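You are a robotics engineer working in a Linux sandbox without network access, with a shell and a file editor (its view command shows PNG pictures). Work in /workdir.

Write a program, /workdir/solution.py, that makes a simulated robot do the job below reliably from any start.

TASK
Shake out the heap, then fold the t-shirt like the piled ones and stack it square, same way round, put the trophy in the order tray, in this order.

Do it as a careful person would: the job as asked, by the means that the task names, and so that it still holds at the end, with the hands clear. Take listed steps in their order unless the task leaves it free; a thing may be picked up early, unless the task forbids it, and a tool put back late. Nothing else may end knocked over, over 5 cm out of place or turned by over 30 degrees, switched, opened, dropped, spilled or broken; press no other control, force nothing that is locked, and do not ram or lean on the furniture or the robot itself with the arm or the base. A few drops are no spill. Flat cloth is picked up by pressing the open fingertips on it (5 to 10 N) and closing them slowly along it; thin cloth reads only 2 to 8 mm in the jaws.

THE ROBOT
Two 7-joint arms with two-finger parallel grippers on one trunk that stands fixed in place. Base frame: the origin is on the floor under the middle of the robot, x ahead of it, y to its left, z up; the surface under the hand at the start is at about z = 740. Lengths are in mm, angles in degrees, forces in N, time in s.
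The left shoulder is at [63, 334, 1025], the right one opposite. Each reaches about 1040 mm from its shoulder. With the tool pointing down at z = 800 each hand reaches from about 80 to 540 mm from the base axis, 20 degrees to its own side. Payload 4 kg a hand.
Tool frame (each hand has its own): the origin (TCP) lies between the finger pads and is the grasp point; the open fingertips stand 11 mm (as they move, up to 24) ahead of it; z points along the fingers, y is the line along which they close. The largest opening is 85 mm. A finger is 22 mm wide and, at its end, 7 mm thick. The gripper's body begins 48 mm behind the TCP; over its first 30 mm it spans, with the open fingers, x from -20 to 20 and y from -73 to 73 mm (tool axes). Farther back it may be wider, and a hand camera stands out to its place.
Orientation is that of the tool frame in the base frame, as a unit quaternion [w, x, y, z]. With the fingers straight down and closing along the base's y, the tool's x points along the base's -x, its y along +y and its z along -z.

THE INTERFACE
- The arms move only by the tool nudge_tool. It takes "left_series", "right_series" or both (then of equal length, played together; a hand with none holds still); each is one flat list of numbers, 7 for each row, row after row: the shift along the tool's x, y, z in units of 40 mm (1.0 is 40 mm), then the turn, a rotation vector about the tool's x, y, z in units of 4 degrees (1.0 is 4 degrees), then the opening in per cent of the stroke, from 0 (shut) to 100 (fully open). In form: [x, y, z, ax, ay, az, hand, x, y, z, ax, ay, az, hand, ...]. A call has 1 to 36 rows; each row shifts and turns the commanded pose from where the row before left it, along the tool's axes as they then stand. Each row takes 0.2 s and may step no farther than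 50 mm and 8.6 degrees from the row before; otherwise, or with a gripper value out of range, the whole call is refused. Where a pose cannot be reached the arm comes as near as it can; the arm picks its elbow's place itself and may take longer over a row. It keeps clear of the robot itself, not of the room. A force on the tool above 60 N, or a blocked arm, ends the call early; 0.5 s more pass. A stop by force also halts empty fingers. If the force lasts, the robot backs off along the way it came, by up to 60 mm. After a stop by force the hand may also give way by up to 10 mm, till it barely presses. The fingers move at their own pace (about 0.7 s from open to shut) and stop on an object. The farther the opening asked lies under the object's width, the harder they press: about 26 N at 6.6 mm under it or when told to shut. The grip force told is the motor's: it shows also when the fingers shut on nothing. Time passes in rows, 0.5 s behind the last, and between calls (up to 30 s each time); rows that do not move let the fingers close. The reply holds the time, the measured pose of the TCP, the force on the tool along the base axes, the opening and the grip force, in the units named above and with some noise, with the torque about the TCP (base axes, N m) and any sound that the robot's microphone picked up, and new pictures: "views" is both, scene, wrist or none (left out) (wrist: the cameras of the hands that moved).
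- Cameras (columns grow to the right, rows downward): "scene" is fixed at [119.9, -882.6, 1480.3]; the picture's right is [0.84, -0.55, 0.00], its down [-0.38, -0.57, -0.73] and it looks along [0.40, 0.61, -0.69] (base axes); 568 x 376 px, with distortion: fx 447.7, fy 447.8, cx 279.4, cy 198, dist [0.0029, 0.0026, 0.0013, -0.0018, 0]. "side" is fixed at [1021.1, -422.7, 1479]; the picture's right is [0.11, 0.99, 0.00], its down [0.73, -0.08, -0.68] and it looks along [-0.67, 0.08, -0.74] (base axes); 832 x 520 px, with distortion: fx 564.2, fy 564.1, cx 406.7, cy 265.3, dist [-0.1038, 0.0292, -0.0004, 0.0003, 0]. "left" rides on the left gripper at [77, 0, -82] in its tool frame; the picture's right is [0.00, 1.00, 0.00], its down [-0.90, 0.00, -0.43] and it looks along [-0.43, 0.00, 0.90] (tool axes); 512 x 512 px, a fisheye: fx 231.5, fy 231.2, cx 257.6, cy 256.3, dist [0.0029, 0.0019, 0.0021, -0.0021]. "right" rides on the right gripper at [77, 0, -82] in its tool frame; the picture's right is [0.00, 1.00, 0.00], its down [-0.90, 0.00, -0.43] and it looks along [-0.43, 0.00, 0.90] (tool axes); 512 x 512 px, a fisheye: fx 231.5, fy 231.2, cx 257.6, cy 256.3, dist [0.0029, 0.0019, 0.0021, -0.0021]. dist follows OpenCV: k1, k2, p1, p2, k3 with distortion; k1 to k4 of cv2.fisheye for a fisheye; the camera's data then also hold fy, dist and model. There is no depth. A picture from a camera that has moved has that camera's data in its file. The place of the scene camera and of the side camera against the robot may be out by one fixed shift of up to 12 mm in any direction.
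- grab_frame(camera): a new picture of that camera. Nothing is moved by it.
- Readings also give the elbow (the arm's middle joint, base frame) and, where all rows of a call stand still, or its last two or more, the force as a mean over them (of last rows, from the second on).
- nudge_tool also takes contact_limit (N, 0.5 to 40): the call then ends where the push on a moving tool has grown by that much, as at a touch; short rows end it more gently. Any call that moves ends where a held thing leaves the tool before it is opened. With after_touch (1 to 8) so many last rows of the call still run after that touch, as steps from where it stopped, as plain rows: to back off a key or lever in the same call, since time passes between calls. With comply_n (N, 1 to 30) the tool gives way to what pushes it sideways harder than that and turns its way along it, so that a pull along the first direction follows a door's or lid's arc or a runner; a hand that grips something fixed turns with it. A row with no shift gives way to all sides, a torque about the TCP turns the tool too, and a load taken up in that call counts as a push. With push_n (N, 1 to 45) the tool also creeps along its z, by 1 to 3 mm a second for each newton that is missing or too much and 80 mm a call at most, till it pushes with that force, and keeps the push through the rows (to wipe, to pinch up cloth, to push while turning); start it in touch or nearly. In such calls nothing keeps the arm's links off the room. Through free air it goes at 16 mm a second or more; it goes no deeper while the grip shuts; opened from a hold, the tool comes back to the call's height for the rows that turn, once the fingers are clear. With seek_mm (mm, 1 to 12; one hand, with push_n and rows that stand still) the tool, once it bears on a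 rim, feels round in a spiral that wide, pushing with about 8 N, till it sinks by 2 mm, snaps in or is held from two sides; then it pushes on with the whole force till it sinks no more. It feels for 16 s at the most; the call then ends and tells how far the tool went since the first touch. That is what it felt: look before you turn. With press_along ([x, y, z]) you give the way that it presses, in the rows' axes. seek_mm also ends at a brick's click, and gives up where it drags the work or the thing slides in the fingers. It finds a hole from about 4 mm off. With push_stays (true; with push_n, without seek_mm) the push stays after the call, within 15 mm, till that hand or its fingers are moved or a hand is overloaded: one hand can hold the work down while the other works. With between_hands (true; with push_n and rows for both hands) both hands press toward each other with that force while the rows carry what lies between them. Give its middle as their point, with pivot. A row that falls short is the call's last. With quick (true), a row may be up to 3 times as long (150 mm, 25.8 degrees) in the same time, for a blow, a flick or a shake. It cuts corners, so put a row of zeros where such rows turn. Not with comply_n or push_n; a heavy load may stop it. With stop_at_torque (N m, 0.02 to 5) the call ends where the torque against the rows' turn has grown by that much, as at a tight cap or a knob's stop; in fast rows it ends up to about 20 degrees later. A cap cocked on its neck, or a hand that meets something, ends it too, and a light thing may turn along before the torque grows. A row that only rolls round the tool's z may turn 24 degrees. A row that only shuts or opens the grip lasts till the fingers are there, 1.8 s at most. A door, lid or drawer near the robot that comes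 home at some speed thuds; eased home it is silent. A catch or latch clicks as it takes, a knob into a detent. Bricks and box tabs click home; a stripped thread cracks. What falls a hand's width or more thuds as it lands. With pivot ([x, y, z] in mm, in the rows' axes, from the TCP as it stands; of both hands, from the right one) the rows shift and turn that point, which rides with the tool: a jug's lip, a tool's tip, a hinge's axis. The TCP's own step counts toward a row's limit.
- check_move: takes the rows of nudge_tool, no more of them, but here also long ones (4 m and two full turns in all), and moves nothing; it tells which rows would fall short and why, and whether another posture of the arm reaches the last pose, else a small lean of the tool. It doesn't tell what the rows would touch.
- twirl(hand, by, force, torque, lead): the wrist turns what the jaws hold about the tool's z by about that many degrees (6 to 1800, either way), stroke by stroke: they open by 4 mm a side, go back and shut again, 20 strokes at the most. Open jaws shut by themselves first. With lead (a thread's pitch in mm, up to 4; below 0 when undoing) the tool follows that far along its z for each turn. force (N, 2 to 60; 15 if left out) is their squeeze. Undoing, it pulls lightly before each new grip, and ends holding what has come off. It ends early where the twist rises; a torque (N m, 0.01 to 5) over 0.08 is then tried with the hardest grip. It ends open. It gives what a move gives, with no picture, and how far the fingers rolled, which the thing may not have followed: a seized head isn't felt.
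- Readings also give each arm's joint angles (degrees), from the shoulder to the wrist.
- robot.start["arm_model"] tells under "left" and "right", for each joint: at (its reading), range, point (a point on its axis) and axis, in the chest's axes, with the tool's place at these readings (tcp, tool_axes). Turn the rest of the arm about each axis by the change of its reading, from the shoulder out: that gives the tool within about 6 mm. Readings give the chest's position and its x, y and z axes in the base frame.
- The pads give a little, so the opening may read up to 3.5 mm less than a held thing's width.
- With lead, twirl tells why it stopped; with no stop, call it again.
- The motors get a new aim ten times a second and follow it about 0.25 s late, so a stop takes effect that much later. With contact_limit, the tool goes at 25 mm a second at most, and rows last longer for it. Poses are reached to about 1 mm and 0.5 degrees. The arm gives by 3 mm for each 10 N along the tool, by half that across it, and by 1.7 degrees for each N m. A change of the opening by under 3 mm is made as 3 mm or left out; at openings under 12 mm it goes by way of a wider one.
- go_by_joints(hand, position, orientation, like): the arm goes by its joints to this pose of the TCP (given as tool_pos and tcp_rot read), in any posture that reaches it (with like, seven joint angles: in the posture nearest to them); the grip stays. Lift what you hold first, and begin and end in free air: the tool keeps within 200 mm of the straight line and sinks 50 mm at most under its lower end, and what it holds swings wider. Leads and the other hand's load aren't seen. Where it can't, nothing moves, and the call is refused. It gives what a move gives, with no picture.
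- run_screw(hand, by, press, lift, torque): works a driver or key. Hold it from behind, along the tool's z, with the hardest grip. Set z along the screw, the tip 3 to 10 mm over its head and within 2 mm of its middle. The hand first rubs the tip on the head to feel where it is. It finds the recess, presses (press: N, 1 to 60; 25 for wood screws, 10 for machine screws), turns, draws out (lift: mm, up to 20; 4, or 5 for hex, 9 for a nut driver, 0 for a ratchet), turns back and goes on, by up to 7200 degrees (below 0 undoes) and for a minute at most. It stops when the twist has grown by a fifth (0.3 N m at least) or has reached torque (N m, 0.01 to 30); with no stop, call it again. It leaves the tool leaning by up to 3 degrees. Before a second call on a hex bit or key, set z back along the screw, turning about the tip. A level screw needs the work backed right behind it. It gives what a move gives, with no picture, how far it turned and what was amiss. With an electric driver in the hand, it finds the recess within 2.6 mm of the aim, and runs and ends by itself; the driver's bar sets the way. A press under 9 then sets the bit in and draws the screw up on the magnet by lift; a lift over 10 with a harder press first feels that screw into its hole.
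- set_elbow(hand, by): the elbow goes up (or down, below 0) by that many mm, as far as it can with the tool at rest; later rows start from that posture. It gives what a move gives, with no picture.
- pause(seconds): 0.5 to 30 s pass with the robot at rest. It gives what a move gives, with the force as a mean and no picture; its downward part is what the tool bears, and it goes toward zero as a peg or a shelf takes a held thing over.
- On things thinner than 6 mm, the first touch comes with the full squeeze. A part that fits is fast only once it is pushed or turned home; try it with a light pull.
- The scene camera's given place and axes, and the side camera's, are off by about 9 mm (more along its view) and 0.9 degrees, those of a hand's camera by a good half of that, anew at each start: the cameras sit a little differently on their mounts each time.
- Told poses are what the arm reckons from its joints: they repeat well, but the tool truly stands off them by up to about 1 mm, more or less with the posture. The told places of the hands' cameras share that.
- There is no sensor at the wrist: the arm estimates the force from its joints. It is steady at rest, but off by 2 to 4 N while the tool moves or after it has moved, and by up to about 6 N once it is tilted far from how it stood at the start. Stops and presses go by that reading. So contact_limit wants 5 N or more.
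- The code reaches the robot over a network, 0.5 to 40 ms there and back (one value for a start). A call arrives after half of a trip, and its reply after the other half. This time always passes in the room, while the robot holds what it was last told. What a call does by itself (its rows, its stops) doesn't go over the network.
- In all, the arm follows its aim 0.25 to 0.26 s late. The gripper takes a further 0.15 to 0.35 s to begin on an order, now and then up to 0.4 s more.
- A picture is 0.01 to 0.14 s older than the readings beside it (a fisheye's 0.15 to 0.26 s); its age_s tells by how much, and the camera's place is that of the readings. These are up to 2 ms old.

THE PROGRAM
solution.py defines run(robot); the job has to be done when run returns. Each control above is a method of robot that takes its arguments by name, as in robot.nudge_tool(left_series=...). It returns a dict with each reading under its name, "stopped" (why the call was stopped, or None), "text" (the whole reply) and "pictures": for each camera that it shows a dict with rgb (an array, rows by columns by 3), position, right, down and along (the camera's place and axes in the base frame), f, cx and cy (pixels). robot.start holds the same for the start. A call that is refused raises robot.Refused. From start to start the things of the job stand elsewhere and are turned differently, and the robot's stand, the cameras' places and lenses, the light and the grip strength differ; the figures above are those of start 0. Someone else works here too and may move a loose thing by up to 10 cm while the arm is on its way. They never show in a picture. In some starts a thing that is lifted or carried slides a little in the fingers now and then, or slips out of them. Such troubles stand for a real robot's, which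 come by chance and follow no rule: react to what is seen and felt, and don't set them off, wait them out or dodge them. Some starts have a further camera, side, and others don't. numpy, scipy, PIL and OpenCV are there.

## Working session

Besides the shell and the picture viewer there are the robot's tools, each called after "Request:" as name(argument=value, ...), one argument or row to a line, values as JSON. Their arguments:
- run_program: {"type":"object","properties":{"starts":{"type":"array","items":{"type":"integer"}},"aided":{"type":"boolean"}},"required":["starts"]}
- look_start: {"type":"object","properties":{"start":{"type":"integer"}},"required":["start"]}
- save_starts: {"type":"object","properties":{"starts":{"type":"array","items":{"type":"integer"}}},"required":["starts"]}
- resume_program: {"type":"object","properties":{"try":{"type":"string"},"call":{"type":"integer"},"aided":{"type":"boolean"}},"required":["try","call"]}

Start 0 reads:
time_s: 0.0
left_tool_pos: [374.8, -32.9, 1013.9]
left_tcp_rot: [0.0, 0.0, 1.0, 0.0]
left_wrist_force: [0.0, 0.0, 0.0]
left_torque: [0.0, 0.0, 0.0]
left_gripper_width: 85.2
left_gripper_force: 0.1
left_joint angles: [36.5, 26.4, -19.6, 79.9, 8.8, 75.2, 123.6]
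left_elbow: [211.9, 225.1, 1402.9]
right_tool_pos: [407.6, -596.6, 1086.5]
right_tcp_rot: [0.001, 0.0, 1.0, 0.0]
right_wrist_force: [0.0, 0.0, 0.0]
right_torque: [0.0, 0.0, 0.0]
right_gripper_width: 85.2
right_gripper_force: 0.1
right_joint angles: [-19.0, 17.8, 26.7, 79.1, -7.9, 84.9, -134.6]
right_elbow: [181.9, -379.1, 1425.2]
chest position: [0.1, -0.2, 1024.7]
chest axes: [[1.0, 0.0, 0.0], [0.0, 1.0, 0.0], [0.0, 0.0, 1.0]]
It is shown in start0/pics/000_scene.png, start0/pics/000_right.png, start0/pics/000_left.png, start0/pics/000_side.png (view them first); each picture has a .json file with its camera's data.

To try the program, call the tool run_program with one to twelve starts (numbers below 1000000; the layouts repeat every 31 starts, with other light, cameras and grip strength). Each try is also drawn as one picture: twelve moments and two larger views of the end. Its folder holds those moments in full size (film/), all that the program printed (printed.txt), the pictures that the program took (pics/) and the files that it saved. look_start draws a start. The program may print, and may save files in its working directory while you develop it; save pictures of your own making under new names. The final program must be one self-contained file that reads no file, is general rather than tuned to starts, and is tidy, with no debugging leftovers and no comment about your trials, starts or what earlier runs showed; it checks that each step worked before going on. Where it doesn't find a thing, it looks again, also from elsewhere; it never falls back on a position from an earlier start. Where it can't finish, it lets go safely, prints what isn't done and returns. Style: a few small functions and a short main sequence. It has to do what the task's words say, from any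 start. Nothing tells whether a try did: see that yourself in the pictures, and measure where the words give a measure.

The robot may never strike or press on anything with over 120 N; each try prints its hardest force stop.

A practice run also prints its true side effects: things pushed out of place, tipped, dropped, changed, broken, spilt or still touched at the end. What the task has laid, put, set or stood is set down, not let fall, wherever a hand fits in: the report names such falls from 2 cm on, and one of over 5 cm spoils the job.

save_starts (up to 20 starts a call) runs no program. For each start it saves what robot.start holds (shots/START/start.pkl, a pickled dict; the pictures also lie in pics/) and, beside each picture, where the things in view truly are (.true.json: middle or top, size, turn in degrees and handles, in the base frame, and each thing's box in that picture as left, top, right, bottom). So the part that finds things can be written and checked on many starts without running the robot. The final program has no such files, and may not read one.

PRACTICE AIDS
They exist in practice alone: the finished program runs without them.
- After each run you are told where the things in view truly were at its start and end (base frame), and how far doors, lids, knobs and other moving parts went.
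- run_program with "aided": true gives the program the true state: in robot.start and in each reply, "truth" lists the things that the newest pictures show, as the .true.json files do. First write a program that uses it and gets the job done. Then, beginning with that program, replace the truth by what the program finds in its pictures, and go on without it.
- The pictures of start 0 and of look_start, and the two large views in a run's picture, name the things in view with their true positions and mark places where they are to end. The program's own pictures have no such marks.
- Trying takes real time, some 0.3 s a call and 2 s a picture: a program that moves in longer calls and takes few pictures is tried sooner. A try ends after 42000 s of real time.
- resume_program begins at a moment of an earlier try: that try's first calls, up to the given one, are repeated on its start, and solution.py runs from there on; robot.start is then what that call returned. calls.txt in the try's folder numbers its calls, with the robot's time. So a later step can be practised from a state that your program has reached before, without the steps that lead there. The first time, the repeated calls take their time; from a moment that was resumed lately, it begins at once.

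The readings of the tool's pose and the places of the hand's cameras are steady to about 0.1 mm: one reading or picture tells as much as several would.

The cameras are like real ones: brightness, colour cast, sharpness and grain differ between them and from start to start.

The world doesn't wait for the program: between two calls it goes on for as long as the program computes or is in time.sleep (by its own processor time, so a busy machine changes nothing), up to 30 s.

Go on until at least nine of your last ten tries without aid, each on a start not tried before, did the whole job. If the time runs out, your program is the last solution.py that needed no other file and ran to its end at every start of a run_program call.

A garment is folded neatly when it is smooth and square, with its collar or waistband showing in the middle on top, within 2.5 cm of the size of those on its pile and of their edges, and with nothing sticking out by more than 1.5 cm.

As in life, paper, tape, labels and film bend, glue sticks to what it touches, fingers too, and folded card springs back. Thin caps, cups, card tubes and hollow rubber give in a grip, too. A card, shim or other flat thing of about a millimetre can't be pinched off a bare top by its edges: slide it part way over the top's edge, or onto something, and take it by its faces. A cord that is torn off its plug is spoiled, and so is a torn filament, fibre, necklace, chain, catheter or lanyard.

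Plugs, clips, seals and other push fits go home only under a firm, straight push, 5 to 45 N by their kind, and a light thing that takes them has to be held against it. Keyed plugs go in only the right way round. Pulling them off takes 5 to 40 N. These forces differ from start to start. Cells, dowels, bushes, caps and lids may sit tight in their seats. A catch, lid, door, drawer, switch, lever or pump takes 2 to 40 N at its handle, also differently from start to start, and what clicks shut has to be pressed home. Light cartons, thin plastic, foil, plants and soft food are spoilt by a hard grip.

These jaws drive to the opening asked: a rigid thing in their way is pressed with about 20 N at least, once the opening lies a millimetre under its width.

```bash
cd /workdir; ls -laR . | head -50; cat start0/pics/*.json | head -150; nproc; free -g; python3 -V; pip list 2>/dev/null
```

```text
.:
total 16
drwxr-xr-x  4 agent agent 4096 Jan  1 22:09 .
drwxr-xr-x 22 root  root  4096 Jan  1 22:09 ..
drwxr-xr-x  2 agent agent 4096 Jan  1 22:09 pics
drwxr-xr-x  3 agent agent 4096 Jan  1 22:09 start0

./pics:
total 8
drwxr-xr-x 2 agent agent 4096 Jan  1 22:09 .
drwxr-xr-x 4 agent agent 4096 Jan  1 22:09 ..

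./start0:
total 12
drwxr-xr-x 3 agent agent 4096 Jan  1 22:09 .
drwxr-xr-x 4 agent agent 4096 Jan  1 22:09 ..
drwxr-xr-x 2 agent agent 4096 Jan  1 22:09 pics

./start0/pics:
total 1612
drwxr-xr-x 2 agent agent   4096 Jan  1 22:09 .
drwxr-xr-x 3 agent agent   4096 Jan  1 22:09 ..
-rw-r--r-- 1 agent agent    271 Jan  1  1970 000_left.json
-rw-r--r-- 1 agent agent 309673 Jan  1  1970 000_left.png
-rw-r--r-- 1 agent agent    272 Jan  1  1970 000_right.json
-rw-r--r-- 1 agent agent 329417 Jan  1  1970 000_right.png
-rw-r--r-- 1 agent agent    273 Jan  1  1970 000_scene.json
-rw-r--r-- 1 agent agent 330162 Jan  1  1970 000_scene.png
-rw-r--r-- 1 agent agent    276 Jan  1  1970 000_side.json
-rw-r--r-- 1 agent agent 649662 Jan  1  1970 000_side.png
{"position": [299.0, -31.9, 1095.2], "right": [0.0005, 1.0, -0.0006], "down": [0.9026, -0.0003, 0.4306], "along": [0.4306, -0.0007, -0.9026], "f": 231.5, "cx": 257.6, "cy": 256.3, "fy": 231.2, "dist": [0.0029, 0.0019, 0.0021, -0.0021], "model": "fisheye", "age_s": 0.237}{"position": [331.7, -595.5, 1168.8], "right": [-0.0004, 1.0, -0.0005], "down": [0.9022, 0.0006, 0.4312], "along": [0.4312, -0.0003, -0.9022], "f": 231.5, "cx": 257.6, "cy": 256.3, "fy": 231.2, "dist": [0.0029, 0.0019, 0.0021, -0.0021], "model": "fisheye", "age_s": 0.244}{"position": [119.9, -882.6, 1480.3], "right": [0.8367, -0.5476, 0.0], "down": [-0.3762, -0.5748, -0.7267], "along": [0.3979, 0.608, -0.687], "f": 447.7, "cx": 279.4, "cy": 198.0, "fy": 447.8, "dist": [0.0029, 0.0026, 0.0013, -0.0018, 0], "model": "radial", "age_s": 0.104}{"position": [1021.1, -422.7, 1479.0], "right": [0.1145, 0.9934, 0.0], "down": [0.7318, -0.0844, -0.6763], "along": [-0.6719, 0.0775, -0.7366], "f": 564.2, "cx": 406.7, "cy": 265.3, "fy": 564.1, "dist": [-0.1038, 0.0292, -0.0004, 0.0003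, 0], "model": "radial", "age_s": 0.103}2
               total        used        free      shared  buff/cache   available
Mem:               3           0           3           0           0           3
Swap:              0           0           0
Python 3.13.15
```

View /workdir/start0/pics/000_scene.png

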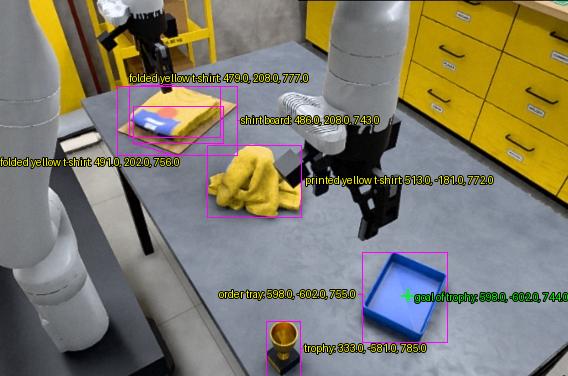

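View /workdir/start0/pics/000_side.png

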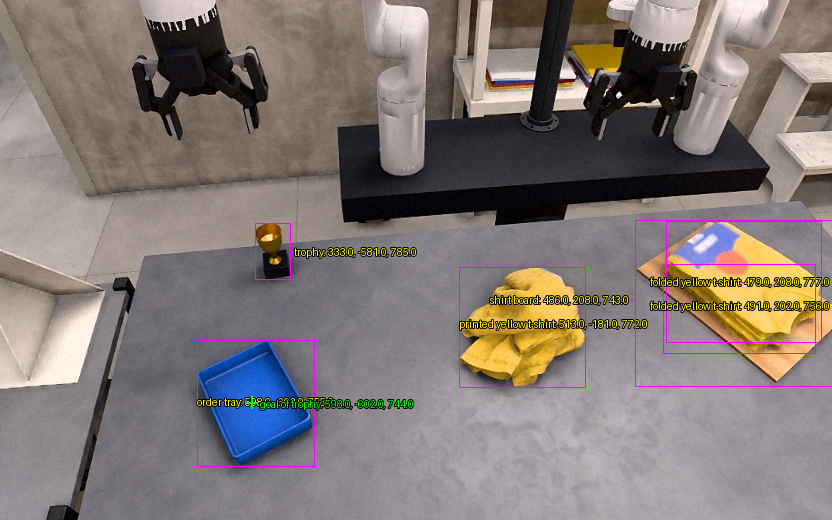

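View /workdir/start0/pics/000_left.png

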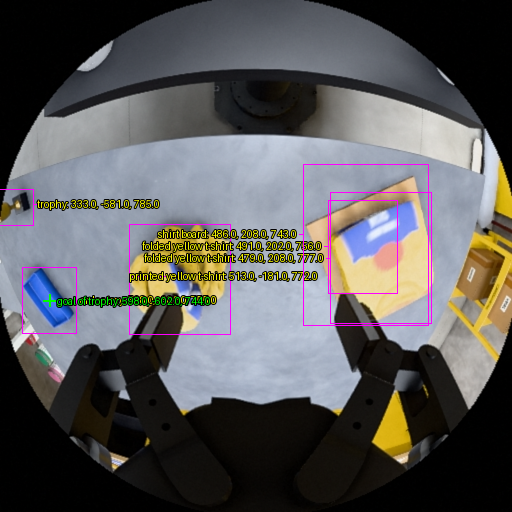

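View /workdir/start0/pics/000_right.png

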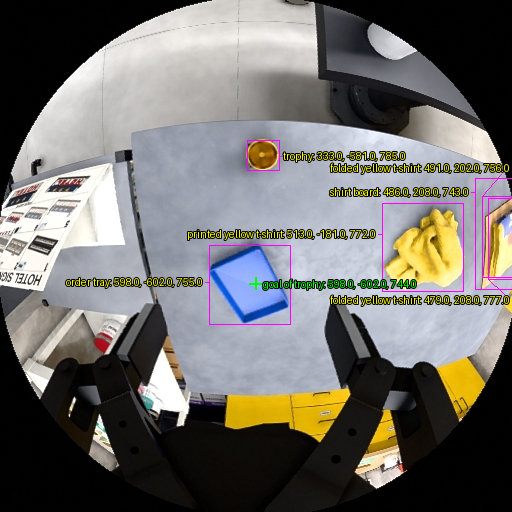

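Request:
save_starts(
  starts=[0,1,2,3,4,5,6,7,8,9,10,11,12,13,14,15,16,17,18,19],
)

```text
shots/0: start.pkl, pics/000_scene.true.json, pics/000_right.true.json, pics/000_left.true.json, pics/000_side.true.json
shots/1: start.pkl, pics/000_scene.true.json, pics/000_right.true.json, pics/000_left.true.json, pics/000_side.true.json
shots/2: start.pkl, pics/000_scene.true.json, pics/000_right.true.json, pics/000_left.true.json, pics/000_side.true.json
shots/3: start.pkl, pics/000_scene.true.json, pics/000_right.true.json, pics/000_left.true.json, pics/000_side.true.json
shots/4: start.pkl, pics/000_scene.true.json, pics/000_right.true.json, pics/000_left.true.json, pics/000_side.true.json
shots/5: start.pkl, pics/000_scene.true.json, pics/000_right.true.json, pics/000_left.true.json, pics/000_side.true.json
shots/6: start.pkl, pics/000_scene.true.json, pics/000_right.true.json, pics/000_left.true.json, pics/000_side.true.json
shots/7: start.pkl, pics/000_scene.true.json, pics/000_right.true.json, pics/000_left.true.json, pics/000_side.true.json
shots/8: start.pkl, pics/000_scene.true.json, pics/000_right.true.json, pics/000_left.true.json, pics/000_side.true.json
shots/9: start.pkl, pics/000_scene.true.json, pics/000_right.true.json, pics/000_left.true.json, pics/000_side.true.json
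shots/10: start.pkl, pics/000_scene.true.json, pics/000_right.true.json, pics/000_left.true.json, pics/000_side.true.json
shots/11: start.pkl, pics/000_scene.true.json, pics/000_right.true.json, pics/000_left.true.json, pics/000_side.true.json
shots/12: start.pkl, pics/000_scene.true.json, pics/000_right.true.json, pics/000_left.true.json, pics/000_side.true.json
shots/13: start.pkl, pics/000_scene.true.json, pics/000_right.true.json, pics/000_left.true.json, pics/000_side.true.json
shots/14: start.pkl, pics/000_scene.true.json, pics/000_right.true.json, pics/000_left.true.json, pics/000_side.true.json
shots/15: start.pkl, pics/000_scene.true.json, pics/000_right.true.json, pics/000_left.true.json, pics/000_side.true.json
shots/16: start.pkl, pics/000_scene.true.json, pics/000_right.true.json, pics/000_left.true.json, pics/000_side.true.json
shots/17: start.pkl, pics/000_scene.true.json, pics/000_right.true.json, pics/000_left.true.json, pics/000_side.true.json
shots/18: start.pkl, pics/000_scene.true.json, pics/000_right.true.json, pics/000_left.true.json, pics/000_side.true.json
shots/19: start.pkl, pics/000_scene.true.json, pics/000_right.true.json, pics/000_left.true.json, pics/000_side.true.json
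```

```bash
cd /workdir; ls shots/0 shots/0/pics; cat shots/0/pics/000_scene.true.json; echo; python3 -c "
import pickle
d=pickle.load(open('shots/0/start.pkl','rb'))
for k,v in d.items():
    if k=='pictures':
        for c,p in v.items(): print(c,{a:(b if a!='rgb' else b.shape) for a,b in p.items()})
    else: print(k,':',v)
"; python3 -c "
import numpy, scipy, cv2, PIL; print(numpy.__version__, scipy.__version__, cv2.__version__, PIL.__version__)
try:
    import matplotlib; print('mpl')
except Exception as e: print(e)
"
```

```text
shots/0:
pics
start.pkl

shots/0/pics:
000_left.json
000_left.png
000_left.true.json
000_right.json
000_right.png
000_right.true.json
000_scene.json
000_scene.png
000_scene.true.json
000_side.json
000_side.png
000_side.true.json
{"time_s": 0.0, "things": [{"name": "printed yellow t-shirt", "centre": [513.0, -181.0, 772.0], "corners": [[442.0, -81.0, 744.0], [412.0, -130.0, 744.0], [561.0, -298.0, 748.0], [611.0, -225.0, 742.0]], "top_z": 851.0, "own_corners": [[434.0, -185.0, 741.0], [506.0, -176.0, 741.0], [562.0, -279.0, 741.0], [458.0, -104.0, 741.0]], "lies_open": 0.21, "neck": [597.0, -203.0, 745.0], "box": [207, 145, 301, 217]}, {"name": "trophy", "centre": [333.0, -581.0, 785.0], "size": [44.0, 44.0, 90.0], "yaw": -84.0, "tilt": 0, "foot_top_z": [740.0, 830.0], "box": [266, 321, 300, 376]}, {"name": "order tray", "top": [598.0, -602.0, 744.0], "size": [108.0, 148.0], "yaw": -64.0}, {"name": "folded yellow t-shirt", "centre": [479.0, 208.0, 777.0], "size": [189.0, 229.0, 21.0], "yaw": -61.0, "tilt": 0, "foot_top_z": [767.0, 788.0], "box": [129, 86, 220, 137]}, {"name": "folded yellow t-shirt", "centre": [491.0, 202.0, 756.0], "size": [189.0, 229.0, 21.0], "yaw": -64.0, "tilt": 0, "foot_top_z": [744.0, 768.0], "box": [133, 106, 223,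 143]}, {"name": "shirt board", "centre": [486.0, 208.0, 743.0], "size": [220.0, 280.0, 6.0], "yaw": -62.0, "tilt": 0, "foot_top_z": [740.0, 746.0], "box": [117, 86, 237, 155]}, {"name": "order tray", "centre": [598.0, -602.0, 755.0], "size": [115.0, 155.0, 30.0], "yaw": -64.0, "tilt": 0, "foot_top_z": [740.0, 770.0], "box": [362, 252, 447, 342]}]}
stopped : None
text : time_s: 0.0
left_tool_pos: [374.8, -32.9, 1013.9]
left_tcp_rot: [0.0, 0.0, 1.0, 0.0]
left_wrist_force: [0.0, 0.0, 0.0]
left_torque: [0.0, 0.0, 0.0]
left_gripper_width: 85.2
left_gripper_force: 0.1
left_joint angles: [36.5, 26.4, -19.6, 79.9, 8.8, 75.2, 123.6]
left_elbow: [211.9, 225.1, 1402.9]
right_tool_pos: [407.6, -596.6, 1086.5]
right_tcp_rot: [0.001, 0.0, 1.0, 0.0]
right_wrist_force: [0.0, 0.0, 0.0]
right_torque: [0.0, 0.0, 0.0]
right_gripper_width: 85.2
right_gripper_force: 0.1
right_joint angles: [-19.0, 17.8, 26.7, 79.1, -7.9, 84.9, -134.6]
right_elbow: [181.9, -379.1, 1425.2]
chest position: [0.1, -0.2, 1024.7]
chest axes: [[1.0, 0.0, 0.0], [0.0, 1.0, 0.0], [0.0, 0.0, 1.0]]
time_s : 0.0
left_tool_pos : [374.8, -32.9, 1013.9]
left_tcp_rot : [0.0, 0.0, 1.0, 0.0]
left_wrist_force : [0.0, 0.0, 0.0]
left_torque : [0.0, 0.0, 0.0]
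left_gripper_width : 85.2
left_gripper_force : 0.1
left_joint angles : [36.5, 26.4, -19.6, 79.9, 8.8, 75.2, 123.6]
left_elbow : [211.9, 225.1, 1402.9]
right_tool_pos : [407.6, -596.6, 1086.5]
right_tcp_rot : [0.001, 0.0, 1.0, 0.0]
right_wrist_force : [0.0, 0.0, 0.0]
right_torque : [0.0, 0.0, 0.0]
right_gripper_width : 85.2
right_gripper_force : 0.1
right_joint angles : [-19.0, 17.8, 26.7, 79.1, -7.9, 84.9, -134.6]
right_elbow : [181.9, -379.1, 1425.2]
chest position : [0.1, -0.2, 1024.7]
chest axes : [[1.0, 0.0, 0.0], [0.0, 1.0, 0.0], [0.0, 0.0, 1.0]]
scene {'position': array([ 119.9, -882.6, 1480.3]), 'right': array([ 0.8367, -0.5476,  0.    ]), 'down': array([-0.3762, -0.5748, -0.7267]), 'along': array([ 0.3979,  0.608 , -0.687 ]), 'f': 447.7, 'cx': 279.4, 'cy': 198.0, 'fy': 447.8, 'dist': array([ 0.0029,  0.0026,  0.0013, -0.0018,  0.    ]), 'model': 'radial', 'age_s': 0.104, 'rgb': (376, 568, 3)}
right {'position': array([ 331.7, -595.5, 1168.8]), 'right': array([-4.e-04,  1.e+00, -5.e-04]), 'down': array([9.022e-01, 6.000e-04, 4.312e-01]), 'along': array([ 4.312e-01, -3.000e-04, -9.022e-01]), 'f': 231.5, 'cx': 257.6, 'cy': 256.3, 'fy': 231.2, 'dist': array([ 0.0029,  0.0019,  0.0021, -0.0021]), 'model': 'fisheye', 'age_s': 0.244, 'rgb': (512, 512, 3)}
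left {'position': array([ 299. ,  -31.9, 1095.2]), 'right': array([ 5.e-04,  1.e+00, -6.e-04]), 'down': array([ 9.026e-01, -3.000e-04,  4.306e-01]), 'along': array([ 4.306e-01, -7.000e-04, -9.026e-01]), 'f': 231.5, 'cx': 257.6, 'cy': 256.3, 'fy': 231.2, 'dist': array([ 0.0029,  0.0019,  0.0021, -0.0021]), 'model': 'fisheye', 'age_s': 0.237, 'rgb': (512, 512, 3)}
side {'position': array([1021.1, -422.7, 1479. ]), 'right': array([0.1145, 0.9934, 0.    ]), 'down': array([ 0.7318, -0.0844, -0.6763]), 'along': array([-0.6719,  0.0775, -0.7366]), 'f': 564.2, 'cx': 406.7, 'cy': 265.3, 'fy': 564.1, 'dist': array([-0.1038,  0.0292, -0.0004,  0.0003,  0.    ]), 'model': 'radial', 'age_s': 0.103, 'rgb': (520, 832, 3)}
arm_model : {'left': {'at': [36.52, 26.38, -19.57, 79.91, 8.85, 75.18, 123.55], 'range': [[-175.0, 175.0], [-126.0, 126.0], [-175.0, 175.0], [2.0, 145.0], [-175.0, 175.0], [-117.0, 117.0], [-175.0, 175.0]], 'point': [[60.0, 330.0, -128.4], [63.2, 334.3, 0.0], [142.1, 283.8, 188.5], [212.1, 224.5, 377.9], [318.4, 52.8, 325.7], [374.8, -32.6, 298.6], [374.7, -32.8, 131.2]], 'axis': [[0.0, 0.0, -1.0], [0.5951, 0.8037, 0.0], [0.3571, -0.2644, 0.8959], [0.8019, 0.5787, -0.1488], [0.5342, -0.8059, -0.2552], [0.8335, 0.5525, -0.0001], [0.0002, -0.0005, -1.0]], 'slides': [False, False, False, False, False, False, False], 'tcp': [374.7, -32.9, -10.9], 'tool_axes': [[-1.0, 0.0002, -0.0002], [0.0002, 1.0, -0.0005], [0.0002, -0.0005, -1.0]]}, 'right': {'at': [-19.04, 17.8, 26.68, 79.09, -7.94, 84.88, -134.65], 'range': [[-175.0, 175.0], [-126.0, 126.0], [-175.0, 175.0], [2.0, 145.0], [-175.0, 175.0], [-117.0, 117.0], [-175.0, 175.0]], 'point': [[60.0, -330.0, -128.4], [58.2, -335.1, 0.0], [117.0, -362.1, 200.3], [182.2, -378.6, 399.7], [332.7, -521.7, 380.5], [407.0, -596.6, 371.2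], [407.3, -596.5, 203.7]], 'axis': [[0.0, 0.0, 1.0], [0.3262, 0.9453, 0.0], [-0.289, 0.0998, -0.9521], [0.6956, 0.7052, -0.1373], [-0.7006, 0.7081, 0.0881], [0.7109, 0.7033, 0.0004], [-0.0011, 0.0005, 1.0]], 'slides': [False, False, False, False, False, False, False], 'tcp': [407.5, -596.6, 61.7], 'tool_axes': [[-1.0, -0.0007, -0.0011], [-0.0007, 1.0, -0.0005], [0.0011, -0.0005, -1.0]]}}
2.3.5 1.16.1 4.12.0 12.3.0
No module named 'matplotlib'
```

Request:
save_starts(
  starts=[20,21,22,23,24,25,26,27,28,29,30,31,32,33,34,35,36,37,38,39],
)

```text
shots/20: start.pkl, pics/000_scene.true.json, pics/000_right.true.json, pics/000_left.true.json, pics/000_side.true.json
shots/21: start.pkl, pics/000_scene.true.json, pics/000_right.true.json, pics/000_left.true.json, pics/000_side.true.json
shots/22: start.pkl, pics/000_scene.true.json, pics/000_right.true.json, pics/000_left.true.json, pics/000_side.true.json
shots/23: start.pkl, pics/000_scene.true.json, pics/000_right.true.json, pics/000_left.true.json, pics/000_side.true.json
shots/24: start.pkl, pics/000_scene.true.json, pics/000_right.true.json, pics/000_left.true.json, pics/000_side.true.json
shots/25: start.pkl, pics/000_scene.true.json, pics/000_right.true.json, pics/000_left.true.json, pics/000_side.true.json
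shots/26: start.pkl, pics/000_scene.true.json, pics/000_right.true.json, pics/000_left.true.json, pics/000_side.true.json
shots/27: start.pkl, pics/000_scene.true.json, pics/000_right.true.json, pics/000_left.true.json, pics/000_side.true.json
shots/28: start.pkl, pics/000_scene.true.json, pics/000_right.true.json, pics/000_left.true.json, pics/000_side.true.json
shots/29: start.pkl, pics/000_scene.true.json, pics/000_right.true.json, pics/000_left.true.json, pics/000_side.true.json
shots/30: start.pkl, pics/000_scene.true.json, pics/000_right.true.json, pics/000_left.true.json, pics/000_side.true.json
shots/31: start.pkl, pics/000_scene.true.json, pics/000_right.true.json, pics/000_left.true.json, pics/000_side.true.json
shots/32: start.pkl, pics/000_scene.true.json, pics/000_right.true.json, pics/000_left.true.json, pics/000_side.true.json
shots/33: start.pkl, pics/000_scene.true.json, pics/000_right.true.json, pics/000_left.true.json, pics/000_side.true.json
shots/34: start.pkl, pics/000_scene.true.json, pics/000_right.true.json, pics/000_left.true.json, pics/000_side.true.json
shots/35: start.pkl, pics/000_scene.true.json, pics/000_right.true.json, pics/000_left.true.json, pics/000_side.true.json
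shots/36: start.pkl, pics/000_scene.true.json, pics/000_right.true.json, pics/000_left.true.json, pics/000_side.true.json
shots/37: start.pkl, pics/000_scene.true.json, pics/000_right.true.json, pics/000_left.true.json, pics/000_side.true.json
shots/38: start.pkl, pics/000_scene.true.json, pics/000_right.true.json, pics/000_left.true.json, pics/000_side.true.json
shots/39: start.pkl, pics/000_scene.true.json, pics/000_right.true.json, pics/000_left.true.json, pics/000_side.true.json
```

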